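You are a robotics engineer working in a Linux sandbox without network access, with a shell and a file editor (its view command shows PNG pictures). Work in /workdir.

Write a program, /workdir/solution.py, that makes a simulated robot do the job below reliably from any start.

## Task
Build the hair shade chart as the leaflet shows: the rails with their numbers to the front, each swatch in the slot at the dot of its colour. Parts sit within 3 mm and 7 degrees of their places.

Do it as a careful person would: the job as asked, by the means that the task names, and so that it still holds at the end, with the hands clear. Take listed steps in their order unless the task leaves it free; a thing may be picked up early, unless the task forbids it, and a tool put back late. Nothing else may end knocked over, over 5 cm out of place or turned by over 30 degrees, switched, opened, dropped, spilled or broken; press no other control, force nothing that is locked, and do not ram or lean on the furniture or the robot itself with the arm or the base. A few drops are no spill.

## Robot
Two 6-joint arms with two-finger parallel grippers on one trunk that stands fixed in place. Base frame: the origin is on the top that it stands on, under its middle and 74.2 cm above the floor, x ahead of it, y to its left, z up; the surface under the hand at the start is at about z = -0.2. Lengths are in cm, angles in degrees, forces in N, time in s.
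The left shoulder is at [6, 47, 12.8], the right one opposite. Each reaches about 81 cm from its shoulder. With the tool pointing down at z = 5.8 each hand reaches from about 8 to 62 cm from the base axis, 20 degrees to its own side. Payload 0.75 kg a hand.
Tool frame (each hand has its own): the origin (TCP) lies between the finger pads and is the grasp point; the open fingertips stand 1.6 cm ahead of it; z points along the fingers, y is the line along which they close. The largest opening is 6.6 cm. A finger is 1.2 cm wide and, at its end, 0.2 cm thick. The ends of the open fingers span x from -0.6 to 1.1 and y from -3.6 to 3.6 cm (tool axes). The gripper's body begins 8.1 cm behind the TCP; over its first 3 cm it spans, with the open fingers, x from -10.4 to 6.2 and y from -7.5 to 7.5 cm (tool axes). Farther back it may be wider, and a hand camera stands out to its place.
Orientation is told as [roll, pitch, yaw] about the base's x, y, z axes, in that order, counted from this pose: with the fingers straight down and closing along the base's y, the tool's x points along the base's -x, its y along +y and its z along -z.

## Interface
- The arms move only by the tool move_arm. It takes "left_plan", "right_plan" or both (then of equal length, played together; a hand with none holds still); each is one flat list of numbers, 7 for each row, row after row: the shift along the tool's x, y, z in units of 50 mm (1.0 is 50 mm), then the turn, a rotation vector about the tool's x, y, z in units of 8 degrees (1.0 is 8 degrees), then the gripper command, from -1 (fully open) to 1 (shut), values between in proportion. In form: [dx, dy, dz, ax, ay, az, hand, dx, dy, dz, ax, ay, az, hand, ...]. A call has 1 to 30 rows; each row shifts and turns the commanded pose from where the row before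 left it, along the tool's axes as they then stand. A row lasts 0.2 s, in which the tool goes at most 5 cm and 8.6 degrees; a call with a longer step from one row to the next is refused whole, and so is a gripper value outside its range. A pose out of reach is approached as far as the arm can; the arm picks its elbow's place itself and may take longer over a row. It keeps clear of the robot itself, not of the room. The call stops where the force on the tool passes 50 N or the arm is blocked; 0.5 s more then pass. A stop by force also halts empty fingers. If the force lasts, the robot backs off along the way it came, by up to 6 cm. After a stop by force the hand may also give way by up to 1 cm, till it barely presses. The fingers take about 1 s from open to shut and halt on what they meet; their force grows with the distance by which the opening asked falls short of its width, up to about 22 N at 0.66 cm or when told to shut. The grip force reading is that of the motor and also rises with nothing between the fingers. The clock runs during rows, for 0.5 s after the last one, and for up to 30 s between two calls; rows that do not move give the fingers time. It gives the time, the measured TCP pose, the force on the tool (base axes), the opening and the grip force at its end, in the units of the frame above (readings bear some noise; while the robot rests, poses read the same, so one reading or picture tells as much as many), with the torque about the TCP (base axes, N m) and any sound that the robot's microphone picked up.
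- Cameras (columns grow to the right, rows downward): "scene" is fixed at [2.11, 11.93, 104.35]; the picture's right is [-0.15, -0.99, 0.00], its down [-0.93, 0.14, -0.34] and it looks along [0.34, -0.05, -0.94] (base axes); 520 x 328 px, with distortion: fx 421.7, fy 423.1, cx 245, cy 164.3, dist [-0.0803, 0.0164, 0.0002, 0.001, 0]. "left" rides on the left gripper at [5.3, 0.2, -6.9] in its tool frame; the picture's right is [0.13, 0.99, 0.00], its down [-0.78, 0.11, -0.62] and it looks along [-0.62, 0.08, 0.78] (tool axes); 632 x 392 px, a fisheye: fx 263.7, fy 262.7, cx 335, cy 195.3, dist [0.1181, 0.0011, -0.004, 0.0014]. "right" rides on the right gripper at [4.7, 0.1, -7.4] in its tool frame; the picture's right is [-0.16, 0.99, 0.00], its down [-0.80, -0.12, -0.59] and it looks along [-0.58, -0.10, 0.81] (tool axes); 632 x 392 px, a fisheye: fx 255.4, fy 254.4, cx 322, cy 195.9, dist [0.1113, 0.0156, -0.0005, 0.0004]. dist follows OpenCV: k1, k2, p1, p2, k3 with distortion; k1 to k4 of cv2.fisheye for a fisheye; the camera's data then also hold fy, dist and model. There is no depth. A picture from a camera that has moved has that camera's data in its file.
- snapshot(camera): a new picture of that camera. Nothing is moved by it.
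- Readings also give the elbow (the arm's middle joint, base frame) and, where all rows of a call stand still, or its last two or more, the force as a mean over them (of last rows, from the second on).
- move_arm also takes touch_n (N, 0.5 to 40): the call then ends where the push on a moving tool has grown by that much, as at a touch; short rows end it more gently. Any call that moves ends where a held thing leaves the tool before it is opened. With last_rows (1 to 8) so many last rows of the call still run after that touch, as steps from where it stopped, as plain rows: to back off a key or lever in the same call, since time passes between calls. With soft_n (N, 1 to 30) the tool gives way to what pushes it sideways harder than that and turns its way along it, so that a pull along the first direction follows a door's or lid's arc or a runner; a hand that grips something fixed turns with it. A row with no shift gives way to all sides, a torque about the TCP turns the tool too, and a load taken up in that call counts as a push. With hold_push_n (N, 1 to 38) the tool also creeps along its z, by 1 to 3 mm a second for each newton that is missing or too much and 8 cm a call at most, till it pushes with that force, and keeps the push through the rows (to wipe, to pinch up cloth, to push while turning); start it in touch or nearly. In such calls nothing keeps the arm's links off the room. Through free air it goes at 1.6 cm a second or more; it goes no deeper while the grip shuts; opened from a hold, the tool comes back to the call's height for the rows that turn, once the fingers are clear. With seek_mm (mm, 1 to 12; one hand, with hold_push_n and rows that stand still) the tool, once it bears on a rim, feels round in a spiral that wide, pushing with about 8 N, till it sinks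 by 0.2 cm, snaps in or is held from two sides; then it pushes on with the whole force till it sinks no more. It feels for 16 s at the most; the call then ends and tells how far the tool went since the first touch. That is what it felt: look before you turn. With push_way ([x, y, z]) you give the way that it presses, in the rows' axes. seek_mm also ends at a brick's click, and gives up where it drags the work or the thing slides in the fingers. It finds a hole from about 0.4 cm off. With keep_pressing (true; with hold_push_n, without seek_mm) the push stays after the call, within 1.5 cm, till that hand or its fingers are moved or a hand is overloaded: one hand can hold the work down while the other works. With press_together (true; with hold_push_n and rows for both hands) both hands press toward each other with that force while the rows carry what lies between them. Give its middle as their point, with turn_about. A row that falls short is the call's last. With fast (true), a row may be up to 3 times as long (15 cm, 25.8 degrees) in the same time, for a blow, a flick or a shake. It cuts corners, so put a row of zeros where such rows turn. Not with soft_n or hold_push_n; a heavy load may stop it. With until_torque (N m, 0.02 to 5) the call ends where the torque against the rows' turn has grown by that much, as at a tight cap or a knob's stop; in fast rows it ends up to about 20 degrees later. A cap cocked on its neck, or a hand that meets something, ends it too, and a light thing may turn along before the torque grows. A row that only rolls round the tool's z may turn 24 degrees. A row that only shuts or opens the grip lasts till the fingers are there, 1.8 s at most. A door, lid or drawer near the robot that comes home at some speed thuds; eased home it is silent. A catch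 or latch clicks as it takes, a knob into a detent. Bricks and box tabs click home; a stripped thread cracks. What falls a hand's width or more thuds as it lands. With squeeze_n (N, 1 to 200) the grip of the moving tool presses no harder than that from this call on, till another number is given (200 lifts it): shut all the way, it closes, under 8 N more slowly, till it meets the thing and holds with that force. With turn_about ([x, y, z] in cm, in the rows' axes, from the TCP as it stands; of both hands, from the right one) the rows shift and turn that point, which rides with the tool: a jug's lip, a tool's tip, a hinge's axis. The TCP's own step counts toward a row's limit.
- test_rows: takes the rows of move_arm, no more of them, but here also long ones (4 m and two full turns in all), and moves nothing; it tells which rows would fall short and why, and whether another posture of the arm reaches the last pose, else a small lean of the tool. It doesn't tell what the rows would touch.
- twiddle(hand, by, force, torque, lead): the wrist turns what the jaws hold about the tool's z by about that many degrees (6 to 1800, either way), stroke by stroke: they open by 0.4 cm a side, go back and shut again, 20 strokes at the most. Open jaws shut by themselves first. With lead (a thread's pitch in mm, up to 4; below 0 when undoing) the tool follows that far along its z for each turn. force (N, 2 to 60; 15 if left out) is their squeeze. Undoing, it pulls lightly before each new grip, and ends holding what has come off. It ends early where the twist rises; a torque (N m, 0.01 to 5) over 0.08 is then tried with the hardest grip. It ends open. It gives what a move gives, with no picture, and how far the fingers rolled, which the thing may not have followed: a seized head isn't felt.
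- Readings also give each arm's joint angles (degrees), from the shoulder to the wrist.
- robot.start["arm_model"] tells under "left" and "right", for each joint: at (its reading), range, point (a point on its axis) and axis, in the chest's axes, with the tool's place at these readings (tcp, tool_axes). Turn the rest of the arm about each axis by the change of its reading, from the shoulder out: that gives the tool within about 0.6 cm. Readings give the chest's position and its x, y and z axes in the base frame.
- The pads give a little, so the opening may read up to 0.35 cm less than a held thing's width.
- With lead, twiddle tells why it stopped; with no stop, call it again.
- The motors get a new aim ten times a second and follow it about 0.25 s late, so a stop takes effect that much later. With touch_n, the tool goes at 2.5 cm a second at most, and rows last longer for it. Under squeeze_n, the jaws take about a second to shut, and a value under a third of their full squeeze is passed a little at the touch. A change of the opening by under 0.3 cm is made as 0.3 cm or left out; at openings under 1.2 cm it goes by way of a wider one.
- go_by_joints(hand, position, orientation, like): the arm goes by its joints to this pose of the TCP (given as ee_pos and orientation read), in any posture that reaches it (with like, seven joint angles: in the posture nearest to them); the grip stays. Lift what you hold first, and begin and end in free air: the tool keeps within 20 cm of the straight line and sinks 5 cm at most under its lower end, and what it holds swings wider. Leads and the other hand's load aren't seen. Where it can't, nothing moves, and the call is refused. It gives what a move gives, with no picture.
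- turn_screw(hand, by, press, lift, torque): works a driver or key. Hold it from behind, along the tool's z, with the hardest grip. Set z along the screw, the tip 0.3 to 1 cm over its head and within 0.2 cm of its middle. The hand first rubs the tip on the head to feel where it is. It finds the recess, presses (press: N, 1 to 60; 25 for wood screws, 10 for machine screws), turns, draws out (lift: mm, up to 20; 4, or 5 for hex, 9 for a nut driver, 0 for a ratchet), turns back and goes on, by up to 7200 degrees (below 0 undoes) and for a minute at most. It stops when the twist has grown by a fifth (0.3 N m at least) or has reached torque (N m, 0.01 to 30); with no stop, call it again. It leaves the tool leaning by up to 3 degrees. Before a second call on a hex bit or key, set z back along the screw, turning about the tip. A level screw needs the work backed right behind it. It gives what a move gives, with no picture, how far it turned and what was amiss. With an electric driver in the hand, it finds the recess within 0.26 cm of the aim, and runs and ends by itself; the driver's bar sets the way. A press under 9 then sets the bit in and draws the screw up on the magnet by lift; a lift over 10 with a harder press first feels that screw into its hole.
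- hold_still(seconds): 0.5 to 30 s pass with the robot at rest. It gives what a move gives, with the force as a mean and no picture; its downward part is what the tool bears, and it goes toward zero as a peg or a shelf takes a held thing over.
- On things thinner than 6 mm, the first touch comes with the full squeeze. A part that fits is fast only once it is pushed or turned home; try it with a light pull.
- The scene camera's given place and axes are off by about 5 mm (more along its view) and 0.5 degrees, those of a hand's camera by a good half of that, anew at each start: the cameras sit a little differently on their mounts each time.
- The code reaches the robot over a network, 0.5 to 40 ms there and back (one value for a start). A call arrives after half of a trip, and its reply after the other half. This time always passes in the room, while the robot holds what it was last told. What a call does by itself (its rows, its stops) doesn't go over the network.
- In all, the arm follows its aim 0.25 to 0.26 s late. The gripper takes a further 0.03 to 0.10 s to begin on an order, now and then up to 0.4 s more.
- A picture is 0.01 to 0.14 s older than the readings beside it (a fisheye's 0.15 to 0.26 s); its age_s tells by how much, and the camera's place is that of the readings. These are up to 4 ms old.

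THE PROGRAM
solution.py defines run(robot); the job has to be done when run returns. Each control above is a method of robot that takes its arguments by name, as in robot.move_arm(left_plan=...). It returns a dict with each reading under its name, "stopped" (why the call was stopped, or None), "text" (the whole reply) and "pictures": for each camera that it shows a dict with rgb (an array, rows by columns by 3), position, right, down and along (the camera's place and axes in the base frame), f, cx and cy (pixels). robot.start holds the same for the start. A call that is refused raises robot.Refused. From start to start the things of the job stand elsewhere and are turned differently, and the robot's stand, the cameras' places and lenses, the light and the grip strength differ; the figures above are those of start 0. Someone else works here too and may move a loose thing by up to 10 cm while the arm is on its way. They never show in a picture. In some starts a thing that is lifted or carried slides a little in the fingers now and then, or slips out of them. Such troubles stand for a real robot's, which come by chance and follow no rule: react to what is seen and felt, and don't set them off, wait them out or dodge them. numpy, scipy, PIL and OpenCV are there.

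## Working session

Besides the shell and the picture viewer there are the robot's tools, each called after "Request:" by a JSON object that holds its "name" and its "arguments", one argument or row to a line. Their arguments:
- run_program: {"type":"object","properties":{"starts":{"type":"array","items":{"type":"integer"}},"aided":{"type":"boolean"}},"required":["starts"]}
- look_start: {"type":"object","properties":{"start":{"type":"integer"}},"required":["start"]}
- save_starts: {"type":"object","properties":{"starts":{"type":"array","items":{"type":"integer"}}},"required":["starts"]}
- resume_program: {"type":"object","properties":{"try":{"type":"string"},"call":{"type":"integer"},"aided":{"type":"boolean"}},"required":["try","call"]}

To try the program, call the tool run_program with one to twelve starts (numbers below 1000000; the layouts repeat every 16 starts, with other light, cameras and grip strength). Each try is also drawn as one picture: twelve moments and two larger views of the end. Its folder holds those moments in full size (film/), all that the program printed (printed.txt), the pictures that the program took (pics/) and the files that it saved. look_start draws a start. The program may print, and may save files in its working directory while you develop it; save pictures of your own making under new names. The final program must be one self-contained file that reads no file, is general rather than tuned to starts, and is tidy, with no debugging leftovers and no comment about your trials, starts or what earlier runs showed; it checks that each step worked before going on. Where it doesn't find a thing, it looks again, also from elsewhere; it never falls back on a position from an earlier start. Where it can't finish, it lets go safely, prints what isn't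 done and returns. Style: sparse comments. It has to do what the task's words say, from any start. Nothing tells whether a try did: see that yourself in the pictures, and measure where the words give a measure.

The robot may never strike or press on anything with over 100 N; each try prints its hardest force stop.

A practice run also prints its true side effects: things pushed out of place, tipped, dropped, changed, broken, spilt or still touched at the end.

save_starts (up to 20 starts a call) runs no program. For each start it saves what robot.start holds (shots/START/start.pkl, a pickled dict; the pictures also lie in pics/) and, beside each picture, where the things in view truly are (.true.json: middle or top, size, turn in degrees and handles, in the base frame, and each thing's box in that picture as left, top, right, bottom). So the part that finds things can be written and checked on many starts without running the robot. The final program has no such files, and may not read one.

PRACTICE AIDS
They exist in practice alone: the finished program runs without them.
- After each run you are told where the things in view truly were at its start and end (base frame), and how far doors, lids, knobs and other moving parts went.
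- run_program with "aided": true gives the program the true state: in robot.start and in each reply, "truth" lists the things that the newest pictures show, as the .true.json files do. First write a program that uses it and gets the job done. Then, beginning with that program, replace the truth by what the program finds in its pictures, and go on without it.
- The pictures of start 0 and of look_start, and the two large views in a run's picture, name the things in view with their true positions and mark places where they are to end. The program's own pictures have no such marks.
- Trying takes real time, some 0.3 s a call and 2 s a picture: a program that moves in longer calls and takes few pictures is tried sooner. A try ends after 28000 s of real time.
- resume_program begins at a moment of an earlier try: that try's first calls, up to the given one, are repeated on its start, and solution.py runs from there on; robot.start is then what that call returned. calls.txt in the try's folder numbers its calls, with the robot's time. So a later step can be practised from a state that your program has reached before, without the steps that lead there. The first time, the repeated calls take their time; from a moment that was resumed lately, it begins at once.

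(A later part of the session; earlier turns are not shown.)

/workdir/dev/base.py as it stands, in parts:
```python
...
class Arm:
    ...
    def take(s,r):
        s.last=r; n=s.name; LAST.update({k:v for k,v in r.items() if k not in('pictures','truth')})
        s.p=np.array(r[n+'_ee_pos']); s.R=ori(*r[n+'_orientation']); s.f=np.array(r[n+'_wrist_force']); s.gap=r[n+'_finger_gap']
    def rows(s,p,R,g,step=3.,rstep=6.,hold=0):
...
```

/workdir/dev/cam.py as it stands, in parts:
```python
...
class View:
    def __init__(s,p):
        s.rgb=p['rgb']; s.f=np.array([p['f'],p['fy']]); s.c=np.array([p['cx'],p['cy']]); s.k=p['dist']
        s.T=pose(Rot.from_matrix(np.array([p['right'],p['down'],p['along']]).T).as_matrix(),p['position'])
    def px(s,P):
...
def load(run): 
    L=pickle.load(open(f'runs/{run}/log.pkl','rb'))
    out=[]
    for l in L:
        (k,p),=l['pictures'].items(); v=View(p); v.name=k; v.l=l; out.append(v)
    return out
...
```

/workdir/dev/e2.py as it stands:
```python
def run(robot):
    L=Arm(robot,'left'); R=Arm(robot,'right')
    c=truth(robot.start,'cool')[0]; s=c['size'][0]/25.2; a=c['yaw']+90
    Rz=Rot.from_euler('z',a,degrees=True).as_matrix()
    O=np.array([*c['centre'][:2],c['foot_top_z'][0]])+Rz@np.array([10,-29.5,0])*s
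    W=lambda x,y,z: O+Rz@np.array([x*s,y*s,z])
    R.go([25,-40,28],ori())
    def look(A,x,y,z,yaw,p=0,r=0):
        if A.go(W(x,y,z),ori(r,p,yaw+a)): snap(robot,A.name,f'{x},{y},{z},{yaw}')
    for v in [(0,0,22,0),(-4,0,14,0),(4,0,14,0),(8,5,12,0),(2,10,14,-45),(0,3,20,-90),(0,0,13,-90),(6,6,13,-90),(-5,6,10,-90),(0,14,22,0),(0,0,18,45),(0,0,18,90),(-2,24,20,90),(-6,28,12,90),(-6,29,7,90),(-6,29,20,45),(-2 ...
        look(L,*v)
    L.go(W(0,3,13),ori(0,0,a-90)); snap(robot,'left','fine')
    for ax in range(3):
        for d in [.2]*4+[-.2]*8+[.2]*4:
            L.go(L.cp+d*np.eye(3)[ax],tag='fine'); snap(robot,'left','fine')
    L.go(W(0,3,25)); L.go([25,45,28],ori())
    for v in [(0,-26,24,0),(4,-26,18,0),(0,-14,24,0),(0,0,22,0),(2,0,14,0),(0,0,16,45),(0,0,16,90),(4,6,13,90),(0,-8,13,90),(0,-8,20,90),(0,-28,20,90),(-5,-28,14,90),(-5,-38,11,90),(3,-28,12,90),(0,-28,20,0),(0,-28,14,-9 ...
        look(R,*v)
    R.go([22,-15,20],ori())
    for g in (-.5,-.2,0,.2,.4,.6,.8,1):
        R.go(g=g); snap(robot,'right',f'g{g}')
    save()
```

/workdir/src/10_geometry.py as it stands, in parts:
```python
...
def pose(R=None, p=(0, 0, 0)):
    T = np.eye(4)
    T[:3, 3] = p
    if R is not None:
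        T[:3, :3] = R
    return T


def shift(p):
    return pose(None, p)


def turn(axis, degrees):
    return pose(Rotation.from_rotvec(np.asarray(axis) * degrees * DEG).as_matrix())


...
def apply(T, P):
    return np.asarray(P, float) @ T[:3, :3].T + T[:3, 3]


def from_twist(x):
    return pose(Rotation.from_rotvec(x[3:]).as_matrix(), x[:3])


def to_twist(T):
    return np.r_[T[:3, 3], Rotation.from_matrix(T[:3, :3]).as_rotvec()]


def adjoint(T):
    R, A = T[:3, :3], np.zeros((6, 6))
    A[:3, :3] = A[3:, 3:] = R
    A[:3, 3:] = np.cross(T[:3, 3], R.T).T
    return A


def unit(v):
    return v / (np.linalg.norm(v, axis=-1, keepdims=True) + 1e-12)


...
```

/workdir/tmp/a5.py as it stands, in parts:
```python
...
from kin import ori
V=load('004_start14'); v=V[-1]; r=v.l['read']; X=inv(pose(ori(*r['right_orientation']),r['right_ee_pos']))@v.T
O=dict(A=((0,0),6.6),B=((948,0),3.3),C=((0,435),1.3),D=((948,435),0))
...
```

```bash
cd /workdir && cat > src/20_shapes.py <<'E'
# ---------------------------------------------------------------- the kit at its nominal size
# Chart frame: origin on the mat under the stand's middle dot, x to the back, y to the left.

G = dict(step_x=5.0, step_z0=1.2, step_dz=2.0, stand_hw=12.92, stand_front=-7.45, block_x=7.55, stand_back=9.55,
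         block_z=6.8, groove_x=8.58, groove_hw=0.32, groove_hl=10.07, stand_dot=0.78, peg_y=11.55, peg_h=1.27, peg_r=0.33,
         rail_hw=1.9, rail_hl=12.65, rail_h=1.8, slot_x=0.38, slot_dy=4.44, slot_hw=0.61, slot_hl=0.92, hole_r=0.41,
         hole_y=11.55, dot_x=-1.18, dot_r=0.55,
         rack_x=0.3, rack_dx=8.5, rack_y0=-40.2, rack_y1=-16.7, rack_hw=1.25, rack_h=1.0,
         mat_x0=-14.4, mat_x1=15.3, mat_y0=-42.5, mat_y1=42.5,
         hold_x0=11.0, hold_x1=13.4, hold_y0=17.9, hold_y1=40.2, hold_h=1.8,
         sign_hw=0.25, sign_hl=10.0, sign_h=10.8, band_z=7.6,
         foot_hw=0.55, foot_hl=0.85, foot_h=3.0, top_z=7.05, top_hl=0.85, tuft_ratio=0.52, top_ratio=0.52,
         t0=0.85, t1=1.08, t2=1.24, t3=1.26, t4=1.05,
         fx0=1.12, fx1=0.3, fz=1.55, fnx=2.6, fny=0.4, foy=2.35, fox=2.35, ffx=-1.0, ffy=0.25, fty=0.15, fiy=0.0)


class Shape:
    """Edge samples and convex solids of a thing. An edge's side is 1 if the face is the brighter, -1 if the darker."""

    def __init__(self):
        self.rows, self.solids, self.tags = [], [], []

    def edge(self, P, tangent, inward, face, side, slack, tag, beyond=(0, 0, 0)):
        n = len(P)
        columns = [P, tangent, inward, face, beyond]
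        self.rows.append(np.hstack([np.broadcast_to(c, (n, 3)) for c in columns]
                                   + [np.tile([side, slack, len(self.tags)], (n, 1))]))
        self.tags.append(tag)

    def line(self, a, b, inward, face, side, slack, tag, beyond=(0, 0, 0), n=None):
        a, b = np.array(a, float), np.array(b, float)
        n = n or COUNT(tag, len(self.tags), int(np.ceil(3 + np.linalg.norm(b - a) / 0.7)))
        t = (np.arange(n) + 1) / (n + 1)
        self.edge(a + t[:, None] * (b - a), (b - a) / n, inward, face, side, slack, tag, beyond)

    def oval(self, centre, rx, ry, side, slack, tag, n=12):
        a = (np.arange(n) + 0.5) * 2 * np.pi / n
        out = np.c_[rx * np.cos(a), ry * np.sin(a), 0 * a]
        tangent = np.c_[-rx * np.sin(a), ry * np.cos(a), 0 * a] * 2 * np.pi / n
        self.edge(centre + out, tangent, -unit(out), EZ, side, slack, tag)

    def opening(self, centre, hx, hy, slack, tag):
        for out, along in ((hx * EX, hy * EY), (-hx * EX, hy * EY), (hy * EY, hx * EX), (-hy * EY, hx * EX)):
            self.line(centre + out - along, centre + out + along, -unit(out), EZ, -1, slack, tag)

    def solid(self, corners):
        planes = ConvexHull(corners).equations
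        self.solids.append(planes[np.unique(planes.round(4), axis=0, return_index=True)[1]])

    def box(self, lo, hi, slack, tag, top=0, walls=0, creases=False, solid=True):
        """A box with its outline; with creases, the whole rim of its top counts too."""
        lo, hi = np.array(lo, float), np.array(hi, float)
        mid, half = (lo + hi) / 2, (hi - lo) / 2
        if solid:
            self.solid(mid + half * CUBE)
        faces = [s * e for e in (EX, EY, EZ) for s in (1, -1)]
        for face in faces:
            for other in faces:
                side = top if face[2] > 0 else walls
                if face @ other == 0 and side is not None:
                    at, along = mid + half * (face + other), half * np.cross(face, other)
                    self.line(at - along, at + along, -other, face, side, slack, tag,
                              (0, 0, 0) if creases and face[2] > 0 else other)

    def samples(self, eye):
        if len(self.rows) > 1:
            self.rows = [np.vstack(self.rows)]
        return self.rows[0]


_counts = {}
def COUNT(tag, i, n):
    return _counts.setdefault((tag, i), n)


CUBE = np.array([[x, y, z] for x in (-1, 1) for y in (-1, 1) for z in (-1, 1)], float)


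class SwatchShape(Shape):
    def __init__(self):
        super().__init__()
        g = G
        self.box((-g['foot_hw'], -g['foot_hl'], 0), (g['foot_hw'], g['foot_hl'], g['foot_h']), 0.015, 'foot')
        self.oval(g['top_z'] * EZ, g['top_hl'] * g['top_ratio'], g['top_hl'], 1, 0.03, 'crown')
        heights, radii = [3.0, 4.0, 5.1, 6.1, 7.0], [g['t0'], g['t1'], g['t2'], g['t3'], g['t4']]
        self.z = np.linspace(3.3, 6.8, 9)
        self.r = np.interp(self.z, heights, radii)
        self.squash = np.array([g['tuft_ratio'], 1, 1])
        a = np.arange(8) * np.pi / 4
        self.solid(np.array([[r * np.cos(b), r * np.sin(b), z] for z, r in ((3, 0.8), (5.5, 1.22), (6.95, 0.95))
                             for b in a]) * self.squash)
        self.tags += ['tuft', 'tuft']

    def samples(self, eye):
        """Adds the tuft's outline as seen from the eye."""
        e, slope = eye / self.squash, np.gradient(self.r, self.z)
        cosine = (self.r + slope * (e[2] - self.z)) / max(np.hypot(e[0], e[1]), 1e-6)
        ok = np.abs(cosine) < 0.95
        rows = [super().samples(eye)]
        for k, sign in enumerate((1, -1)):
            a = np.arctan2(e[1], e[0]) + sign * np.arccos(cosine[ok])
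            P = np.c_[self.r[ok] * np.cos(a), self.r[ok] * np.sin(a), self.z[ok]] * self.squash
            inward = -unit(np.c_[np.cos(a), np.sin(a), -slope[ok]] / self.squash)
            face = unit(eye - P)
            rows.append(np.hstack([P, 0.35 * np.cross(face, inward), inward, face, 0 * P,
                                   np.tile([0, 0.04, len(self.tags) - 1 - k], (len(P), 1))]))
        return np.vstack(rows)


def stand_shape():
    s, g = Shape(), G
    hw = g['stand_hw']
    xs = [g['stand_front'], g['block_x'] - 2 * g['step_x'], g['block_x'] - g['step_x'], g['block_x'], g['stand_back']]
    zs = [g['step_z0'] + i * g['step_dz'] for i in range(3)] + [g['block_z']]
    for i, z in enumerate(zs):
        s.solid(np.array([xs[i] + xs[i + 1], 0, z]) / 2 + CUBE * [(xs[i + 1] - xs[i]) / 2, hw, z / 2])
        for y in (hw, -hw):
            out = np.sign(y) * EY
            s.line((xs[i], y, z), (xs[i + 1], y, z), -out, EZ, -1, 0.04, 'stand', out)
            s.line((xs[i], y, z), (xs[i], y, zs[i - 1] if i else 0), -out, -EX, -1, 0.04, 'stand', out)
            s.line((xs[i], y, 0), (xs[i + 1], y, 0), EZ, out, -1, 0.06, 'stand')
        if i < 3:
            x = (i - 1) * g['step_x']
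            s.oval(np.array([x, 0, z]), g['stand_dot'], g['stand_dot'], 1, 0.01, 'mark', 16)
            for y in (g['peg_y'], -g['peg_y']):
                s.oval(np.array([x, y, z + g['peg_h']]), g['peg_r'], g['peg_r'], 1, 0.03, 'peg', 8)
    s.line((xs[0], -hw, 0), (xs[0], hw, 0), EZ, -EX, -1, 0.06, 'stand')
    s.line((xs[0], -hw, zs[0]), (xs[0], hw, zs[0]), EX, EZ, -1, 0.04, 'stand', -EX)
    s.line((xs[4], -hw, zs[3]), (xs[4], hw, zs[3]), -EX, EZ, -1, 0.04, 'stand', EX)
    s.opening(np.array([g['groove_x'], 0, zs[3]]), g['groove_hw'], g['groove_hl'], 0.02, 'groove')
    return s


def tray_shape():
    s, g = Shape(), G
    for i in (-1, 0, 1):
        x = g['rack_x'] + i * g['rack_dx']
        s.box((x - g['rack_hw'], g['rack_y0'], 0), (x + g['rack_hw'], g['rack_y1'], g['rack_h']), 0.05, 'rack', -1, -1)
    s.box((g['hold_x0'], g['hold_y0'], 0), (g['hold_x1'], g['hold_y1'], g['hold_h']), 0.06, 'holder', -1, -1)
    s.box((g['mat_x0'], g['mat_y0'], -0.3), (g['mat_x1'], g['mat_y1'], 0), 0.15, 'mat', 0, None, True, False)
    return s


def rail_shape():
    s, g = Shape(), G
    h = g['rail_h']
    s.box((-g['rail_hw'], -g['rail_hl'], 0), (g['rail_hw'], g['rail_hl'], h), 0.02, 'rail', 1, None, True)
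    for j in range(5):
        y = (2 - j) * g['slot_dy']
        s.opening(np.array([g['slot_x'], y, h]), g['slot_hw'], g['slot_hl'], 0.01, 'slot')
        s.oval(np.array([g['dot_x'], y, h]), g['dot_r'], g['dot_r'], 0, 0.01, 'dot')
    for y in (g['hole_y'], -g['hole_y']):
        s.oval(np.array([0, y, h]), g['hole_r'], g['hole_r'], -1, 0.01, 'hole')
    return s


def sign_shape():
    s, g = Shape(), G
    w, l, h = g['sign_hw'], g['sign_hl'], g['sign_h']
    s.box((-w, -l, 0), (w, l, h), 0.02, 'sign', 1, 0, True)
    s.line((-w, -l, g['band_z']), (-w, l, g['band_z']), EZ, -EX, -1, 0.02, 'band')
    return s


def finger_shape(gap, scale):
    """Both fingers in the tool frame, with the outline of their ends."""
    s, g = Shape(), G
    for sign in (1, -1):
        def at(*points):
            return (np.array(points) + [0, gap / 2, 0]) * [1, sign, 1] * scale
        near, far, outer = at((g['fx0'], g['fiy'], g['fz']), (g['fx1'], g['fiy'], g['fz']), (g['fx0'], g['fty'], g['fz']))
        far_root, outer_root = at((g['ffx'], g['ffy'], -2.0), (g['fox'], g['foy'], -3.8))
        s.line(near, far, sign * EY, EX - EZ, -1, 0.02, 'tip', n=3)
        s.line(far, far_root, sign * EY, EX - EZ, -1, 0.03, 'inner', n=8)
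        s.line(outer, (outer + outer_root) / 2, -EX, EX - EZ, -1, 0.02, 'outer', n=8)
        s.solid(at((1.3, -0.12, 1.65), (0.1, -0.12, 1.65), (1.3, 0.3, 1.65), (0.1, 0.3, 1.65), (2.85, 0.2, -4.2),
                   (2.7, 2.6, -3.8), (-1.3, 0.05, -2.1), (-2.0, 0.3, -8), (-2.0, 2.7, -8), (2.0, 2.7, -8)))
        s.solid(at(*[(x, y, z) for y in (0.25, 2.9) for x, z in ((2.6, -3.8), (3.3, -4.6), (3.5, -5.6), (2.8, -8), (0, -8))]))
    return s


E
cat > src/30_vision.py <<'E'
# ---------------------------------------------------------------- pictures

BINS = 16


class View:
    """One picture of a hand camera."""

    def __init__(self, picture):
        self.rgb = np.asarray(picture['rgb'], np.float32)
        self.focal = np.array([picture['f'], picture.get('fy', picture['f'])])
        self.centre = np.array([picture['cx'], picture['cy']])
        self.dist = np.asarray(picture['dist'], float)
        axes = np.array([picture['right'], picture['down'], picture['along']]).T
        self.read = pose(Rotation.from_matrix(axes).as_matrix(), picture['position'])
        self.size = np.array(self.rgb.shape[1::-1])
        self.tone = np.sqrt(self.rgb + 8) * 22
        self._chamfer = None

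    def project(self, P):
        r = np.hypot(P[..., 0], P[..., 1]) + 1e-9
        t = np.arctan2(r, P[..., 2])
        t2, k = t * t, self.dist
        bent = t * (1 + t2 * (k[0] + t2 * (k[1] + t2 * (k[2] + t2 * k[3]))))
        return P[..., :2] * (bent / r)[..., None] * self.focal + self.centre

    def contains(self, uv, margin=4):
        inside = ((uv > margin) & (uv < self.size - 1 - margin)).all(-1)
        return inside & (np.linalg.norm(uv - self.centre, axis=-1) < 0.49 * self.size[0] - margin)

    def pick(self, image, uv):
        flat = uv.reshape(len(uv), -1, 2).astype(np.float32)
        out = cv2.remap(image, flat[..., 0], flat[..., 1], cv2.INTER_LINEAR, borderMode=cv2.BORDER_REPLICATE)
        return out.reshape(*uv.shape[:-1], 3)

    def chamfer(self, uv, normal, side):
        """Distance in pixels to the nearest edge of the picture that runs the same way."""
        if self._chamfer is None:
            smooth = cv2.GaussianBlur(self.tone, (0, 0), 0.9)
            gx, gy = cv2.Sobel(smooth, cv2.CV_32F, 1, 0), cv2.Sobel(smooth, cv2.CV_32F, 0, 1)
            best = (gx * gx + gy * gy).argmax(2)[..., None]
            gx, gy = (np.take_along_axis(g, best, 2)[..., 0] for g in (gx, gy))
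            edges = cv2.Canny(gx.astype(np.int16), gy.astype(np.int16), 22, 40, L2gradient=True) > 0
            angle = np.arctan2(gy, gx)
            maps = np.array([cv2.distanceTransform(
                (~(edges & (np.cos(angle - k * 2 * np.pi / BINS) > 0.92))).astype(np.uint8), cv2.DIST_L2, 3)
                for k in range(BINS)])
            self._chamfer = np.minimum(np.concatenate([maps, np.minimum(maps, np.roll(maps, BINS // 2, 0))]), 99)
        angle = np.arctan2(normal[..., 1], normal[..., 0]) + np.pi * (side < 0)
        k = np.rint(angle * BINS / (2 * np.pi)).astype(int) % BINS + BINS * (side == 0)
        at = np.clip(np.rint(uv).astype(int), 0, self.size - 1)
        return self._chamfer[k, at[..., 1], at[..., 0]]

    def edge_offsets(self, uv, normal, side, reach):
        """How far along each normal the edge lies (pixels), and how distinct it is (0 to 1)."""
        steps = np.arange(-np.ceil(reach) - 3, np.ceil(reach) + 3.1, 0.5)
        along = normal[:, ::-1] * [1, -1]
        grid = (uv[:, None, None] + steps[:, None, None] * normal[:, None, None]
                + np.array([-1.3, 0, 1.3])[:, None] * along[:, None, None])
        slope = 2 * gaussian_filter1d(self.pick(self.rgb, grid).mean(2), 1.4, axis=1, order=1)
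        strength = np.sqrt((slope ** 2).mean(2))
        strength *= side[:, None] * slope.mean(2) > -0.3 * strength
        a, b, c = strength[:, :-2], strength[:, 1:-1], strength[:, 2:]
        steps = steps[1:-1]
        merit = np.sqrt(b) * np.exp(-0.7 * (steps / reach) ** 2) * ((b >= a) & (b > c) & (np.abs(steps) <= reach))
        k = merit.argmax(1)
        a, b, c, merit = (v[np.arange(len(k)), k] for v in (a, b, c, merit))
        offset = steps[k] + 0.25 * np.clip((a - c) / np.minimum(a - 2 * b + c, -1e-6), -1, 1)
        return offset, np.clip((b - 2) / 6, 0, 1) * (merit > 0)


def hidden(points, eye, planes):
    """Which points a convex solid hides from the eye."""
    start = points @ planes[:, :3].T + planes[:, 3] + 0.02
    end = planes[:, :3] @ eye + planes[:, 3] + 0.02
    with np.errstate(divide='ignore', invalid='ignore'):
        t = start / (start - end)
    enter = np.where(start > 0, np.where(end > 0, 2, t), 0).max(1)
    leave = np.where((start <= 0) & (end > 0), t, 1).min(1)
    return enter < leave


class Edges:
    """The edge samples of a thing that a camera should see."""

    def __init__(self, thing, rows):
        self.thing = thing
        self.P, self.tangent, self.inward = rows[:, 0:3], rows[:, 3:6], rows[:, 6:9]
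        self.side, self.slack, self.group = rows[:, 15], rows[:, 16], rows[:, 17].astype(int)

    def project(self, view, camera, placed):
        T = inv(camera) @ placed
        P = apply(T, self.P)
        self.uv = view.project(P)
        D = np.stack([(view.project(P + 1e-4 * e) - self.uv) * 1e4 for e in np.eye(3)], 2)
        tangent = np.einsum('nij,nj->ni', D, self.tangent @ T[:3, :3].T)
        inward = np.einsum('nij,nj->ni', D, self.inward @ T[:3, :3].T)
        normal = unit(tangent[:, ::-1] * [1, -1])
        self.normal = normal * np.sign((normal * inward).sum(1))[:, None]
        self.share = np.minimum(np.linalg.norm(tangent, axis=1) / 4, 1)
        self.zoom = view.focal[0] / np.linalg.norm(P, axis=1)
        D = D @ camera[:3, :3].T
        self.flow = np.concatenate([D, np.cross(apply(placed, self.P)[:, None], D)], 2)


E
cat > src/40_world.py <<'E'
# ---------------------------------------------------------------- what is known of the arms and the things

class Chain:
    """An arm's kinematics in the base frame."""

    def __init__(self, start, name):
        model, used = start['arm_model'][name], [0, 1, 3, 4, 5, 6]
        chest = pose(Rotation.from_matrix(np.array(start['chest axes']).T).as_matrix(), start['chest position'])
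        self.home = np.array(model['at'])[used] * DEG
        self.range = np.array(model['range'])[used] * DEG
        self.points = apply(chest, np.array(model['point'])[used])
        self.axes = unit(np.array(model['axis'])[used]) @ chest[:3, :3].T
        self.tool = chest @ pose(Rotation.from_matrix(np.array(model['tool_axes']).T).as_matrix(), model['tcp'])

    def forward(self, q):
        """The tool's pose and its Jacobian."""
        T, points, axes = np.eye(4), [], []
        for p, a, R in zip(self.points, self.axes, Rotation.from_rotvec(self.axes * (q - self.home)[:, None]).as_matrix()):
            points.append(apply(T, p))
            axes.append(T[:3, :3] @ a)
            T = T @ pose(R, p - R @ p)
        T = T @ self.tool
        return T, np.hstack([np.cross(axes, T[:3, 3] - points), axes]).T

    def inverse(self, target, q):
        for _ in range(40):
            T, J = self.forward(q)
            error = np.r_[(target - T)[:3, 3] / 30, Rotation.from_matrix(target[:3, :3] @ T[:3, :3].T).as_rotvec()]
            if np.abs(error).max() < 1e-6:
                break
            J[:3] /= 30
            step = np.linalg.solve(J.T @ J + 1e-5 * np.eye(6), J.T @ error)
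            q = q + step * min(1, 0.4 / np.abs(step).max())
        return q


class Filter:
    """Mean and covariance of everything that is estimated."""

    def __init__(self):
        self.x, self.P = np.zeros(0), np.zeros((0, 0))

    def add(self, sigma):
        n, m = len(self.x), len(sigma)
        self.x, self.P = np.pad(self.x, (0, m)), np.pad(self.P, (0, m))
        block = np.arange(n, n + m)
        self.loosen(block, sigma)
        return block

    def loosen(self, block, sigma):
        self.P[block, block] += np.square(sigma)

    def reset(self, block, sigma):
        self.x[block] = self.P[block] = self.P[:, block] = 0
        self.loosen(block, sigma)

    def jacobian(self, function, blocks):
        """How the pose that a function gives moves, as a twist in the chart frame, with the state."""
        A, back = np.zeros((6, len(self.x))), inv(function(self.x))
        for i in blocks:
            x = self.x.copy()
            x[i] += 1e-6
            D = function(x) @ back
            A[:, i] = np.r_[D[:3, 3], D[2, 1], D[0, 2], D[1, 0]] * 1e6
        return A


def spread(xy, z, tilt, yaw):
    return np.array([xy, xy, z, tilt * DEG, tilt * DEG, yaw * DEG])


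E
cat > dev/lib.py <<'E'
import glob, pickle, json, sys
for _f in sorted(glob.glob('/workdir/src/*.py')):
    exec(compile(open(_f).read(), _f, 'exec'))
np.set_printoptions(precision=2,suppress=True,linewidth=200,floatmode='fixed',sign=' ')
def draw(view, edges, sc=1.5, text=''):
    im=cv2.resize(np.clip(view.rgb,0,255).astype(np.uint8)[::-1,::-1,::-1],None,fx=sc,fy=sc,interpolation=cv2.INTER_CUBIC)
    for e in edges:
        ok=getattr(e,'ok',np.ones(len(e.uv)))
        for u,n,o in zip((view.size-1-e.uv+.5)*sc-.5,e.normal,ok):
            t=n[::-1]*[1,-1]*1.5
            cv2.line(im,tuple(np.rint((u-t)*16).astype(int)),tuple(np.rint((u+t)*16).astype(int)),(0,255,0) if o>.3 else (0,0,255),1,cv2.LINE_AA,4)
    cv2.putText(im,text,(5,20),0,.6,(0,255,255),2)
    return im
def sheet(ims,nc=2,name='/workdir/tmp/v.png'):
    ims=list(ims)
    while len(ims)%nc: ims.append(ims[0]*0)
    cv2.imwrite(name,np.vstack([np.hstack(ims[i:i+nc]) for i in range(0,len(ims),nc)]))
E
cat > dev/calib.py <<'E'
exec(open('/workdir/dev/lib.py').read())
class Obj:
    def __init__(s,name,kind,T,sig): s.name=name; s.kind=kind; s.T=T; s.sig=sig
def shapes(): return dict(stand=stand_shape(),tray=tray_shape(),rail=rail_shape(),sign=sign_shape(),sw=SwatchShape())
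def visible(view,C,items,block):
    out=[]; eye=C[:3,3]
    for o,sh,T in items:
        e=apply(inv(T),eye); r=sh.samples(e); d=unit(e-r[:,:3])
        ok=((d*r[:,9:12]).sum(1)>.08)&((d*r[:,12:15]).sum(1)<=0)&view.contains(view.project(apply(inv(C)@T,r[:,:3])))
        W=apply(T,r[:,:3])
        for o2,sh2,T2 in items+block:
            if not ok.any(): break
            I=inv(T2)
            for pl in sh2.solids: ok[ok]=~hidden(apply(I,W[ok]),apply(I,eye),pl)
        if ok.sum()>2: E=Edges(o,r[ok]); E.T=T; E.mask=ok; E.eye=e; E.sh=sh; out.append(E)
    return out
rng=np.random.default_rng(0)
def cat(Es,k): return np.concatenate([getattr(e,k) for e in Es])
def search(view,Es,L):
    uv,n,sd,fl,w=(cat(Es,k) for k in('uv','normal','side','flow','share'))
    k=rng.permutation(len(uv))[:350]; uv,n,sd,w=uv[k],n[k],sd[k],w[k]; F=fl[k]@L
    U,S,Vt=np.linalg.svd(F.reshape(-1,6)/np.sqrt(len(k)),full_matrices=False); F=F@Vt.T
    best=np.zeros((1,6)); px=S[0]
    while True:
        sig=np.minimum(1,px/S); z=np.vstack([best,best[rng.integers(len(best),size=1500)]+rng.normal(size=(1500,6))*sig])
        d=view.chamfer(uv+(z@F.reshape(-1,6).T).reshape(len(z),-1,2),n,sd); tol=max(2,px*.4)
        sc=(1/(1+(d/tol)**2))@w/w.sum()-.003*(z**2).sum(1); best=z[np.argsort(-sc)[:12]]
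        if px<1.5: return L@Vt.T@best[0]
        px*=.6
def measure(view,E,reach,tol):
    d,q=view.edge_offsets(E.uv,E.normal,E.side,reach); E.d=d
    E.ok=q*np.clip(1-(d/tol)**2,0,1)**2; w=E.ok*E.share
    E.w=w/(.4**2+np.bincount(E.group,w)[E.group]*((E.slack*E.zoom)**2+.1**2))
    E.J=np.einsum('ni,nij->nj',E.normal,E.flow)
def localize(view,C,items,fing,Xc,sig):
    L=adjoint(C)*sig; C0=C
    for it,reach in enumerate((0,4,3,2.5,2,2)):
        if it<3: Es=visible(view,C,items,[(None,fing,C@inv(Xc))])
        for E in Es: E.project(view,C,E.T)
        if it==0:
            x=search(view,Es,L); C=C@from_twist(-adjoint(inv(C))@x); continue
        for E in Es: measure(view,E,reach,reach*1.2)
        J=-cat(Es,'J')@adjoint(C); w=cat(Es,'w'); H=J.T@(J*w[:,None])+np.diag(1/sig**2)
        C=C@from_twist(np.linalg.solve(H,J.T@(w*cat(Es,'d'))-to_twist(inv(C0)@C)/sig**2))
    for E in Es: E.project(view,C,E.T); measure(view,E,2,2.4)
    return C,Es,np.linalg.inv(H)
def scaled(T,k): return pose(T[:3,:3],T[:3,3]*k)
def readpose(r,n): return pose(Rotation.from_euler('xyz',r[n+'_orientation'],degrees=True).as_matrix()@np.diag([-1.,1,-1]),r[n+'_ee_pos'])
def setup(run):
    L=pickle.load(open(f'/workdir/runs/{run}/log.pkl','rb')); tr=L[0]['truth']
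    c=[t for t in tr if 'cool' in t['name']][0]; k=25.3/c['size'][0]
    sw=np.array(sorted([t['centre'][:2] for t in tr if 'swatch' in t['name']],key=lambda p:np.array(p)@turn(EZ,c['yaw']+90)[:2,0])[:5]).mean(0)
    d=np.array(c['centre'][:2])-sw; a=np.degrees(np.arctan2(-d[0],d[1])-np.arctan2(1.55,57.5))
    B=inv(shift(np.array([*c['centre'][:2],c['foot_top_z'][0]])*k)@turn(EZ,a)@shift([9.8,-29.05,0]))
    objs=[Obj('stand','stand',np.eye(4),None),Obj('tray','tray',np.eye(4),None)]
    for t in tr:
        kind='rail' if 'rail' in t['name'] else 'sign' if 'sign' in t['name'] else 'sw'
        objs.append(Obj(t['name'],kind,B@shift(np.array([*t['centre'][:2],c['foot_top_z'][0]])*k)@turn(EZ,t['yaw']+(-90 if kind=='sign' else 90)),1))
    return L,k,B,objs
if __name__=='__main__':
    out={}
    for run in sys.argv[1:]:
        L,k,B,objs=setup(run); SH=shapes(); res=[]; D={}
        for i,l in enumerate(L):
            (n,p),=l['pictures'].items(); v=View(p); H=readpose(l['read'],n); Xc=scaled(inv(H)@v.read,k)
            if run=='004_start0' and i>10: break
            R=B@scaled(v.read,k); C0=R.copy(); sig=spread(1.,1.,3,3)
            if n in D: C0=pose(D[n][0]@R[:3,:3],R[:3,3]+D[n][1]); sig=spread(.6,.6,1.5,1.5)
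            C,Es,cov=localize(v,C0,[(o,SH[o.kind],o.T) for o in objs],finger_shape(l['read'][n+'_finger_gap'],k),Xc,sig)
            q=cat(Es,'ok').mean()
            if q>.4: D[n]=(C[:3,:3]@R[:3,:3].T,(C-R)[:3,3])
            res.append(dict(C=C,q=q,cov=cov,n=n,Xc=Xc))
            if l['tag']!='fine': print(i,n[0],'%.2f'%q,end=' | ')
        pickle.dump((res,k,B,[(o.name,o.kind,o.T,o.sig) for o in objs]),open(f'/workdir/tmp/loc_{run}.pkl','wb')); print()
E
time python3 dev/calib.py 004_start4 004_start14 004_start0
cat > tmp/show.py <<'E'
__name__='x'; exec(open('/workdir/dev/calib.py').read())
run=sys.argv[1]; L=setup(run)[0]; res,k,B,ob=pickle.load(open(f'tmp/loc_{run}.pkl','rb')); SH=shapes(); ims=[]
for i in map(int,sys.argv[2:]):
    r=res[i]; v=View(L[i]['pictures'][r['n']]); C=r['C']
    Es=visible(v,C,[(o,SH[o[1]],o[2]) for o in ob],[(None,finger_shape(L[i]['read'][r['n']+'_finger_gap'],k),C@inv(r['Xc']))])
    for E in Es: E.project(v,C,E.T); measure(v,E,2,2.4)
    ims.append(draw(v,Es,text=str(i)))
sheet(ims)
E
python3 tmp/show.py 004_start4 5 10 71 80
```

```text
0 l 0.84 | 1 l 0.79 | 2 l 0.74 | 3 l 0.70 | 4 l 0.75 | 5 l 0.84 | 6 l 0.87 | 7 l 0.87 | 8 l 0.81 | 9 l 0.86 | 10 l 0.87 | 11 l 0.85 | 12 l 0.79 | 13 l 0.84 | 14 l 0.82 | 15 l 0.77 | 16 l 0.82 | 17 l 0.74 | 18 l 0.72 | 19 l 0.75 | 69 r 0.70 | 70 r 0.64 | 71 r 0.73 | 72 r 0.73 | 73 r 0.66 | 74 r 0.80 | 75 r 0.78 | 76 r 0.81 | 77 r 0.70 | 78 r 0.63 | 79 r 0.58 | 80 r 0.58 | 81 r 0.65 | 82 r 0.56 | 83 r 0.66 | 84 r 0.68 | 85 r 0.66 | 86 r 0.66 | 87 r 0.62 | 88 r 0.62 | 89 r 0.80 | 90 r 0.80 | 91 r 0.82 | 92 r 0.80 | 93 r 0.78 | 94 r 0.82 | 95 r 0.83 | 96 r 0.81 | 
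0 l 0.76 | 1 l 0.60 | 2 l 0.68 | 3 l 0.69 | 4 l 0.67 | 5 l 0.80 | 6 l 0.83 | 7 l 0.79 | 8 l 0.77 | 9 l 0.84 | 10 l 0.82 | 11 l 0.81 | 12 l 0.75 | 13 l 0.80 | 14 l 0.69 | 15 l 0.67 | 16 l 0.74 | 17 l 0.70 | 18 l 0.69 | 19 l 0.69 | 69 r 0.74 | 70 r 0.65 | 71 r 0.74 | 72 r 0.81 | 73 r 0.73 | 74 r 0.64 | 75 r 0.59 | 76 r 0.64 | 77 r 0.65 | 78 r 0.56 | 79 r 0.69 | 80 r 0.70 | 81 r 0.67 | 82 r 0.54 | 83 r 0.63 | 84 r 0.72 | 85 r 0.71 | 86 r 0.69 | 87 r 0.69 | 88 r 0.68 | 89 r 0.68 | 90 r 0.68 | 91 r 0.68 | 
0 l 0.80 | 1 l 0.87 | 2 l 0.74 | 3 l 0.66 | 4 l 0.69 | 5 l 0.72 | 6 l 0.70 | 7 l 0.72 | 8 l 0.72 | 9 l 0.81 | 10 l 0.76 | 
real	0m48.384s
user	1m24.507s
sys	0m2.098s
```

View /workdir/tmp/v.png

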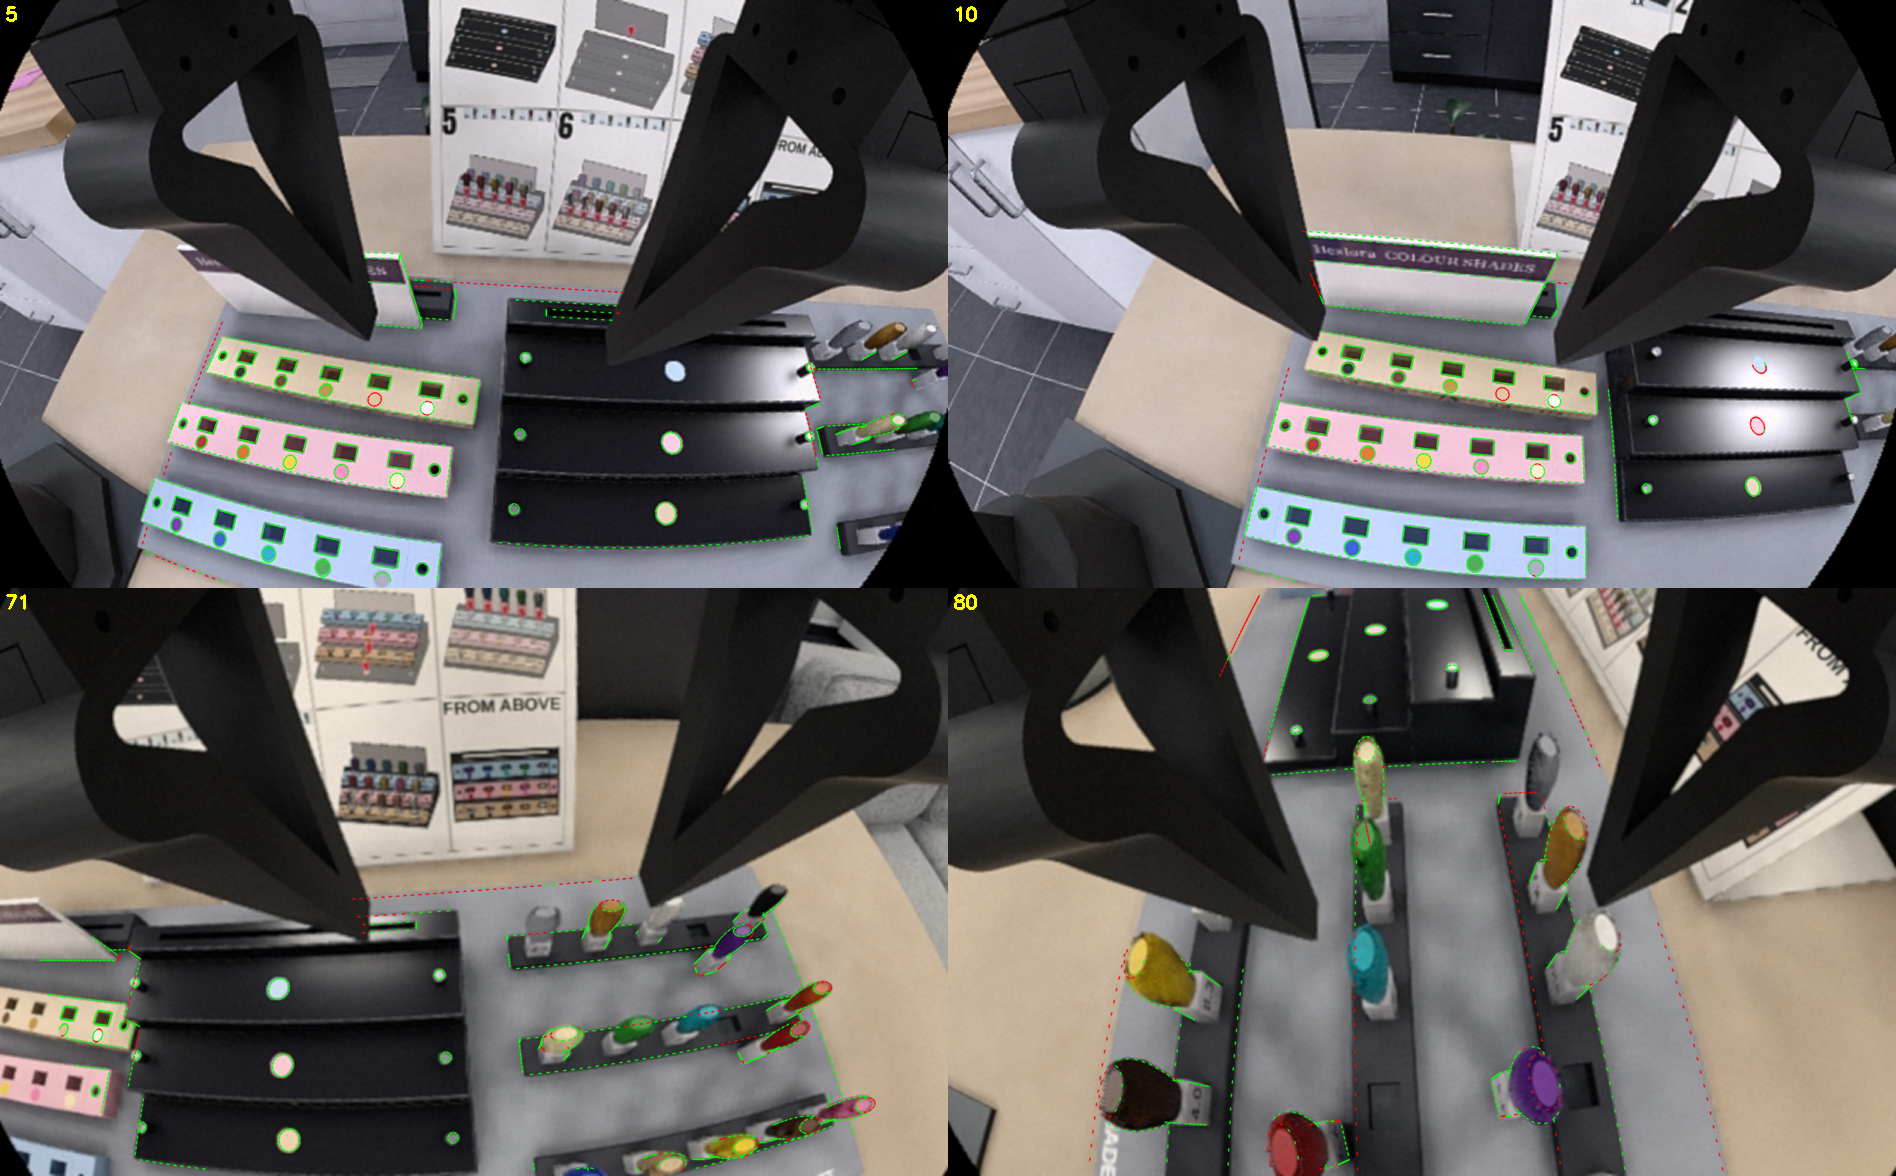

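```bash
cd /workdir && export OMP_NUM_THREADS=1 && python3 - <<'E'
import re
p='dev/calib.py'; t=open(p).read()
t=t.replace("((d*r[:,9:12]).sum(1)>.08)","((d*r[:,9:12]).sum(1)>.1*(~r[:,12:15].any(1)))"); open(p,'w').write(t)
p='src/20_shapes.py'; t=open(p).read()
t=t.replace("EZ, out, -1, 0.06, 'stand')","EZ, out, -1, 0.06, 'stand', -EZ)").replace("EZ, -EX, -1, 0.06, 'stand')","EZ, -EX, -1, 0.06, 'stand', -EZ)").replace("mat_y1=42.5","mat_y1=42.9").replace("mat_x1=15.3","mat_x1=15.1")
open(p,'w').write(t)
E
cat > dev/ba.py <<'E'
__name__='x'; exec(open('/workdir/dev/calib.py').read())
runs=sys.argv[1:]
free=[k for k in G if k not in('rail_hl',) and not (k[0]=='f' and not k.startswith('foot'))]
data=[]; N=len(free)
for run in runs:
    L=setup(run)[0]; res,k,B,ob=pickle.load(open(f'tmp/loc_{run}.pkl','rb'))
    objs=[Obj(*o) for o in ob]
    for o in objs:
        if o.sig: o.i=N; N+=3; o.T0=o.T.copy()
    bias={'left':N,'right':N+1}; N+=2
    for l,r in zip(L,res):
        r['v']=View(l['pictures'][r['n']]); r['fing']=finger_shape(l['read'][r['n']+'_finger_gap'],k); r['b']=bias[r['n']]; r['use']=l['tag']!='fine' and l['tag'][0]!='g'; r['v'].tone=None; r['v'].rgb=r['v'].rgb.astype(np.uint8)
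    data.append((run,res,k,B,objs))
bv=np.zeros(N)
for it,reach in enumerate((5,4,3,2.5,2,2,2)):
    SH=shapes(); DS={}
    for p in free: G[p]+=1e-3; DS[p]=shapes(); G[p]-=1e-3
    dep={kind:[p for p in free if not np.array_equal(SH[kind].samples(np.array([9,8,9.]))[:,:3],DS[p][kind].samples(np.array([9,8,9.]))[:,:3])] for kind in SH}
    H=np.diag(np.full(N,1/.5**2)); g=np.zeros(N); stat={}
    for run,res,k,B,objs in data:
        for r in res:
            if not r['use']: continue
            v=r['v']; v.rgb=v.rgb.astype(np.float32); C=r['C']; Es=visible(v,C,[(o,SH[o.kind],o.T) for o in objs],[(None,r['fing'],C@inv(r['Xc']))]); Js=[]
            for E in Es:
                E.project(v,C,E.T); measure(v,E,reach,reach*1.2); o=E.thing; J=np.zeros((len(E.P),N))
                if o.sig: J[:,o.i:o.i+3]=(E.J@adjoint(o.T))[:,[0,1,5]]
                for p in dep[o.kind]:
                    s2=DS[p][o.kind].samples(E.eye)
                    if len(s2)==len(E.mask): J[:,free.index(p)]=((s2[E.mask,:3]-E.P)@o.T[:3,:3].T*E.J[:,:3]).sum(1)*1e3
                J[:,r['b']]=E.side; E.d=E.d-E.side*bv[r['b']]; Js.append(J)
                for gi in np.unique(E.group):
                    m=E.group==gi; stat.setdefault(E.sh.tags[gi],[]).append((E.ok[m].sum(),m.sum(),(E.d*E.ok)[m].sum()/(E.ok[m].sum()+1e-9),E.zoom[m].mean()))
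            v.rgb=v.rgb.astype(np.uint8)
            J=np.vstack(Js); Jc=-cat(Es,'J')@adjoint(C); w=cat(Es,'w'); d=cat(Es,'d')
            Hc=np.linalg.inv(Jc.T@(Jc*w[:,None])); Hx=Jc.T@(J*w[:,None]); gc=Jc.T@(w*d)
            H+=J.T@(J*w[:,None])-Hx.T@Hc@Hx; g+=J.T@(w*d)-Hx.T@Hc@gc; r['lin']=(Hc,Hx,gc)
    x=np.linalg.solve(H,g); bv+=x
    for i,p in enumerate(free): G[p]+=x[i]
    for run,res,k,B,objs in data:
        for o in objs:
            if o.sig: a=x[o.i:o.i+3]; o.T=o.T@from_twist(np.array([a[0],a[1],0,0,0,a[2]]))
        for r in res:
            if r['use']: Hc,Hx,gc=r['lin']; r['C']=r['C']@from_twist(Hc@(gc-Hx@x))
sd=np.sqrt(np.diag(np.linalg.inv(H)))
print(', '.join('%s=%.3f'%(p,G[p])+('(%.2f)'%sd[i] if sd[i]>.01 else '') for i,p in enumerate(free)))
print([(r['n'],round(bv[r['b']],2)) for d in data for r in (d[1][0],d[1][-1])])
for t,a in stat.items():
    a=np.array(a); print(t,'ok %.2f'%(a[:,0].sum()/a[:,1].sum()),'rms px %.2f'%np.sqrt(np.average(a[:,2]**2,weights=a[:,0])),'cm %.3f'%np.sqrt(np.average((a[:,2]/a[:,3])**2,weights=a[:,0])))
json.dump(G,open('tmp/G.json','w'))
for run,res,k,B,objs in data:
    for r in res:
        v=r.pop('v'); f=r.pop('fing')
        if not r['use']:
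            v.rgb=v.rgb.astype(np.float32); v.tone=np.sqrt(v.rgb+8)*22
            r['C'],_,r['cov']=localize(v,r['C'],[(o,SH[o.kind],o.T) for o in objs],f,r['Xc'],spread(.3,.3,1,1))
    pickle.dump((res,k,B,[(o.name,o.kind,o.T,o.sig) for o in objs]),open(f'/workdir/tmp/loc_{run}.pkl','wb'))
    print(run,np.array([to_twist(inv(o.T0)@o.T)[:2]@o.T0[:2,:2].T for o in objs if o.sig]).T)
E
time python3 dev/ba.py 004_start4 004_start14 004_start0
```

```text
step_x=5.011, step_z0=1.344, step_dz=2.020, stand_hw=12.895, stand_front=-7.455, block_x=7.545, stand_back=9.662, block_z=6.932, groove_x=8.630, groove_hw=0.297, groove_hl=10.073, stand_dot=0.790, peg_y=11.527, peg_h=1.208, peg_r=0.348, rail_hw=1.880, rail_h=1.704, slot_x=0.408, slot_dy=4.414, slot_hw=0.628, slot_hl=0.930, hole_r=0.405, hole_y=11.532, dot_x=-1.093, dot_r=0.566, rack_x=0.312, rack_dx=8.515, rack_y0=-40.470(0.02), rack_y1=-16.887(0.01), rack_hw=1.395, rack_h=0.962, mat_x0=-14.095(0.02), mat_x1=15.655(0.02), mat_y0=-42.906(0.04), mat_y1=42.886(0.04), hold_x0=10.850(0.01), hold_x1=13.820(0.02), hold_y0=18.079(0.01), hold_y1=40.056(0.03), hold_h=2.229(0.02), sign_hw=0.248, sign_hl=9.994, sign_h=10.698, band_z=7.471, foot_hw=0.594, foot_hl=0.880, foot_h=3.008, top_z=7.037, top_hl=0.663, tuft_ratio=0.519, top_ratio=0.509, t0=0.770, t1=1.059, t2=1.247, t3=1.278, t4=1.050
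[('left', np.float64(-0.14)), ('right', np.float64(-0.28)), ('left', np.float64(-0.28)), ('right', np.float64(-0.18)), ('left', np.float64(-0.15)), ('left', np.float64(-0.15))]
stand ok 0.78 rms px 0.44 cm 0.051
mark ok 0.95 rms px 0.16 cm 0.021
peg ok 0.82 rms px 0.23 cm 0.026
groove ok 0.91 rms px 0.23 cm 0.031
rack ok 0.87 rms px 0.25 cm 0.040
mat ok 0.63 rms px 0.38 cm 0.058
rail ok 0.96 rms px 0.20 cm 0.022
slot ok 0.97 rms px 0.11 cm 0.014
dot ok 0.83 rms px 0.26 cm 0.035
hole ok 0.95 rms px 0.16 cm 0.021
foot ok 0.75 rms px 0.36 cm 0.069
tuft ok 0.87 rms px 0.25 cm 0.040
crown ok 0.76 rms px 0.28 cm 0.052
holder ok 0.90 rms px 0.21 cm 0.026
sign ok 0.91 rms px 0.21 cm 0.025
band ok 0.97 rms px 0.08 cm 0.010
004_start4 [[ 0.09  0.04  0.05  0.03  0.06  0.03  0.07 -0.00  0.04  0.03  0.03  0.02  0.04  0.08  0.09  0.04]
 [ 0.00 -0.06 -0.22 -0.18 -0.17 -0.14 -0.19 -0.05 -0.21 -0.24 -0.16 -0.17 -0.18  0.02 -0.25 -0.11]]
004_start14 [[ 0.15  0.20  0.05  0.03  0.14  0.02  0.11  0.15  0.06  0.11  0.07 -0.02  0.06  0.07  0.09  0.06]
 [ 0.02  0.02 -0.16 -0.09 -0.15 -0.15 -0.21  0.02 -0.09 -0.10 -0.12 -0.15 -0.14  0.02 -0.21 -0.07]]
004_start0 [[ 0.11  0.17  0.04  0.05  0.05  0.10  0.02  0.15  0.08  0.12  0.06 -0.09  0.06  0.09  0.03  0.04]
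 [ 0.07  0.00 -0.06 -0.11 -0.09 -0.06 -0.16  0.11 -0.15 -0.08 -0.11 -0.23 -0.06  0.03 -0.10 -0.07]]
real	1m7.021s
user	1m5.874s
sys	0m1.187s
```

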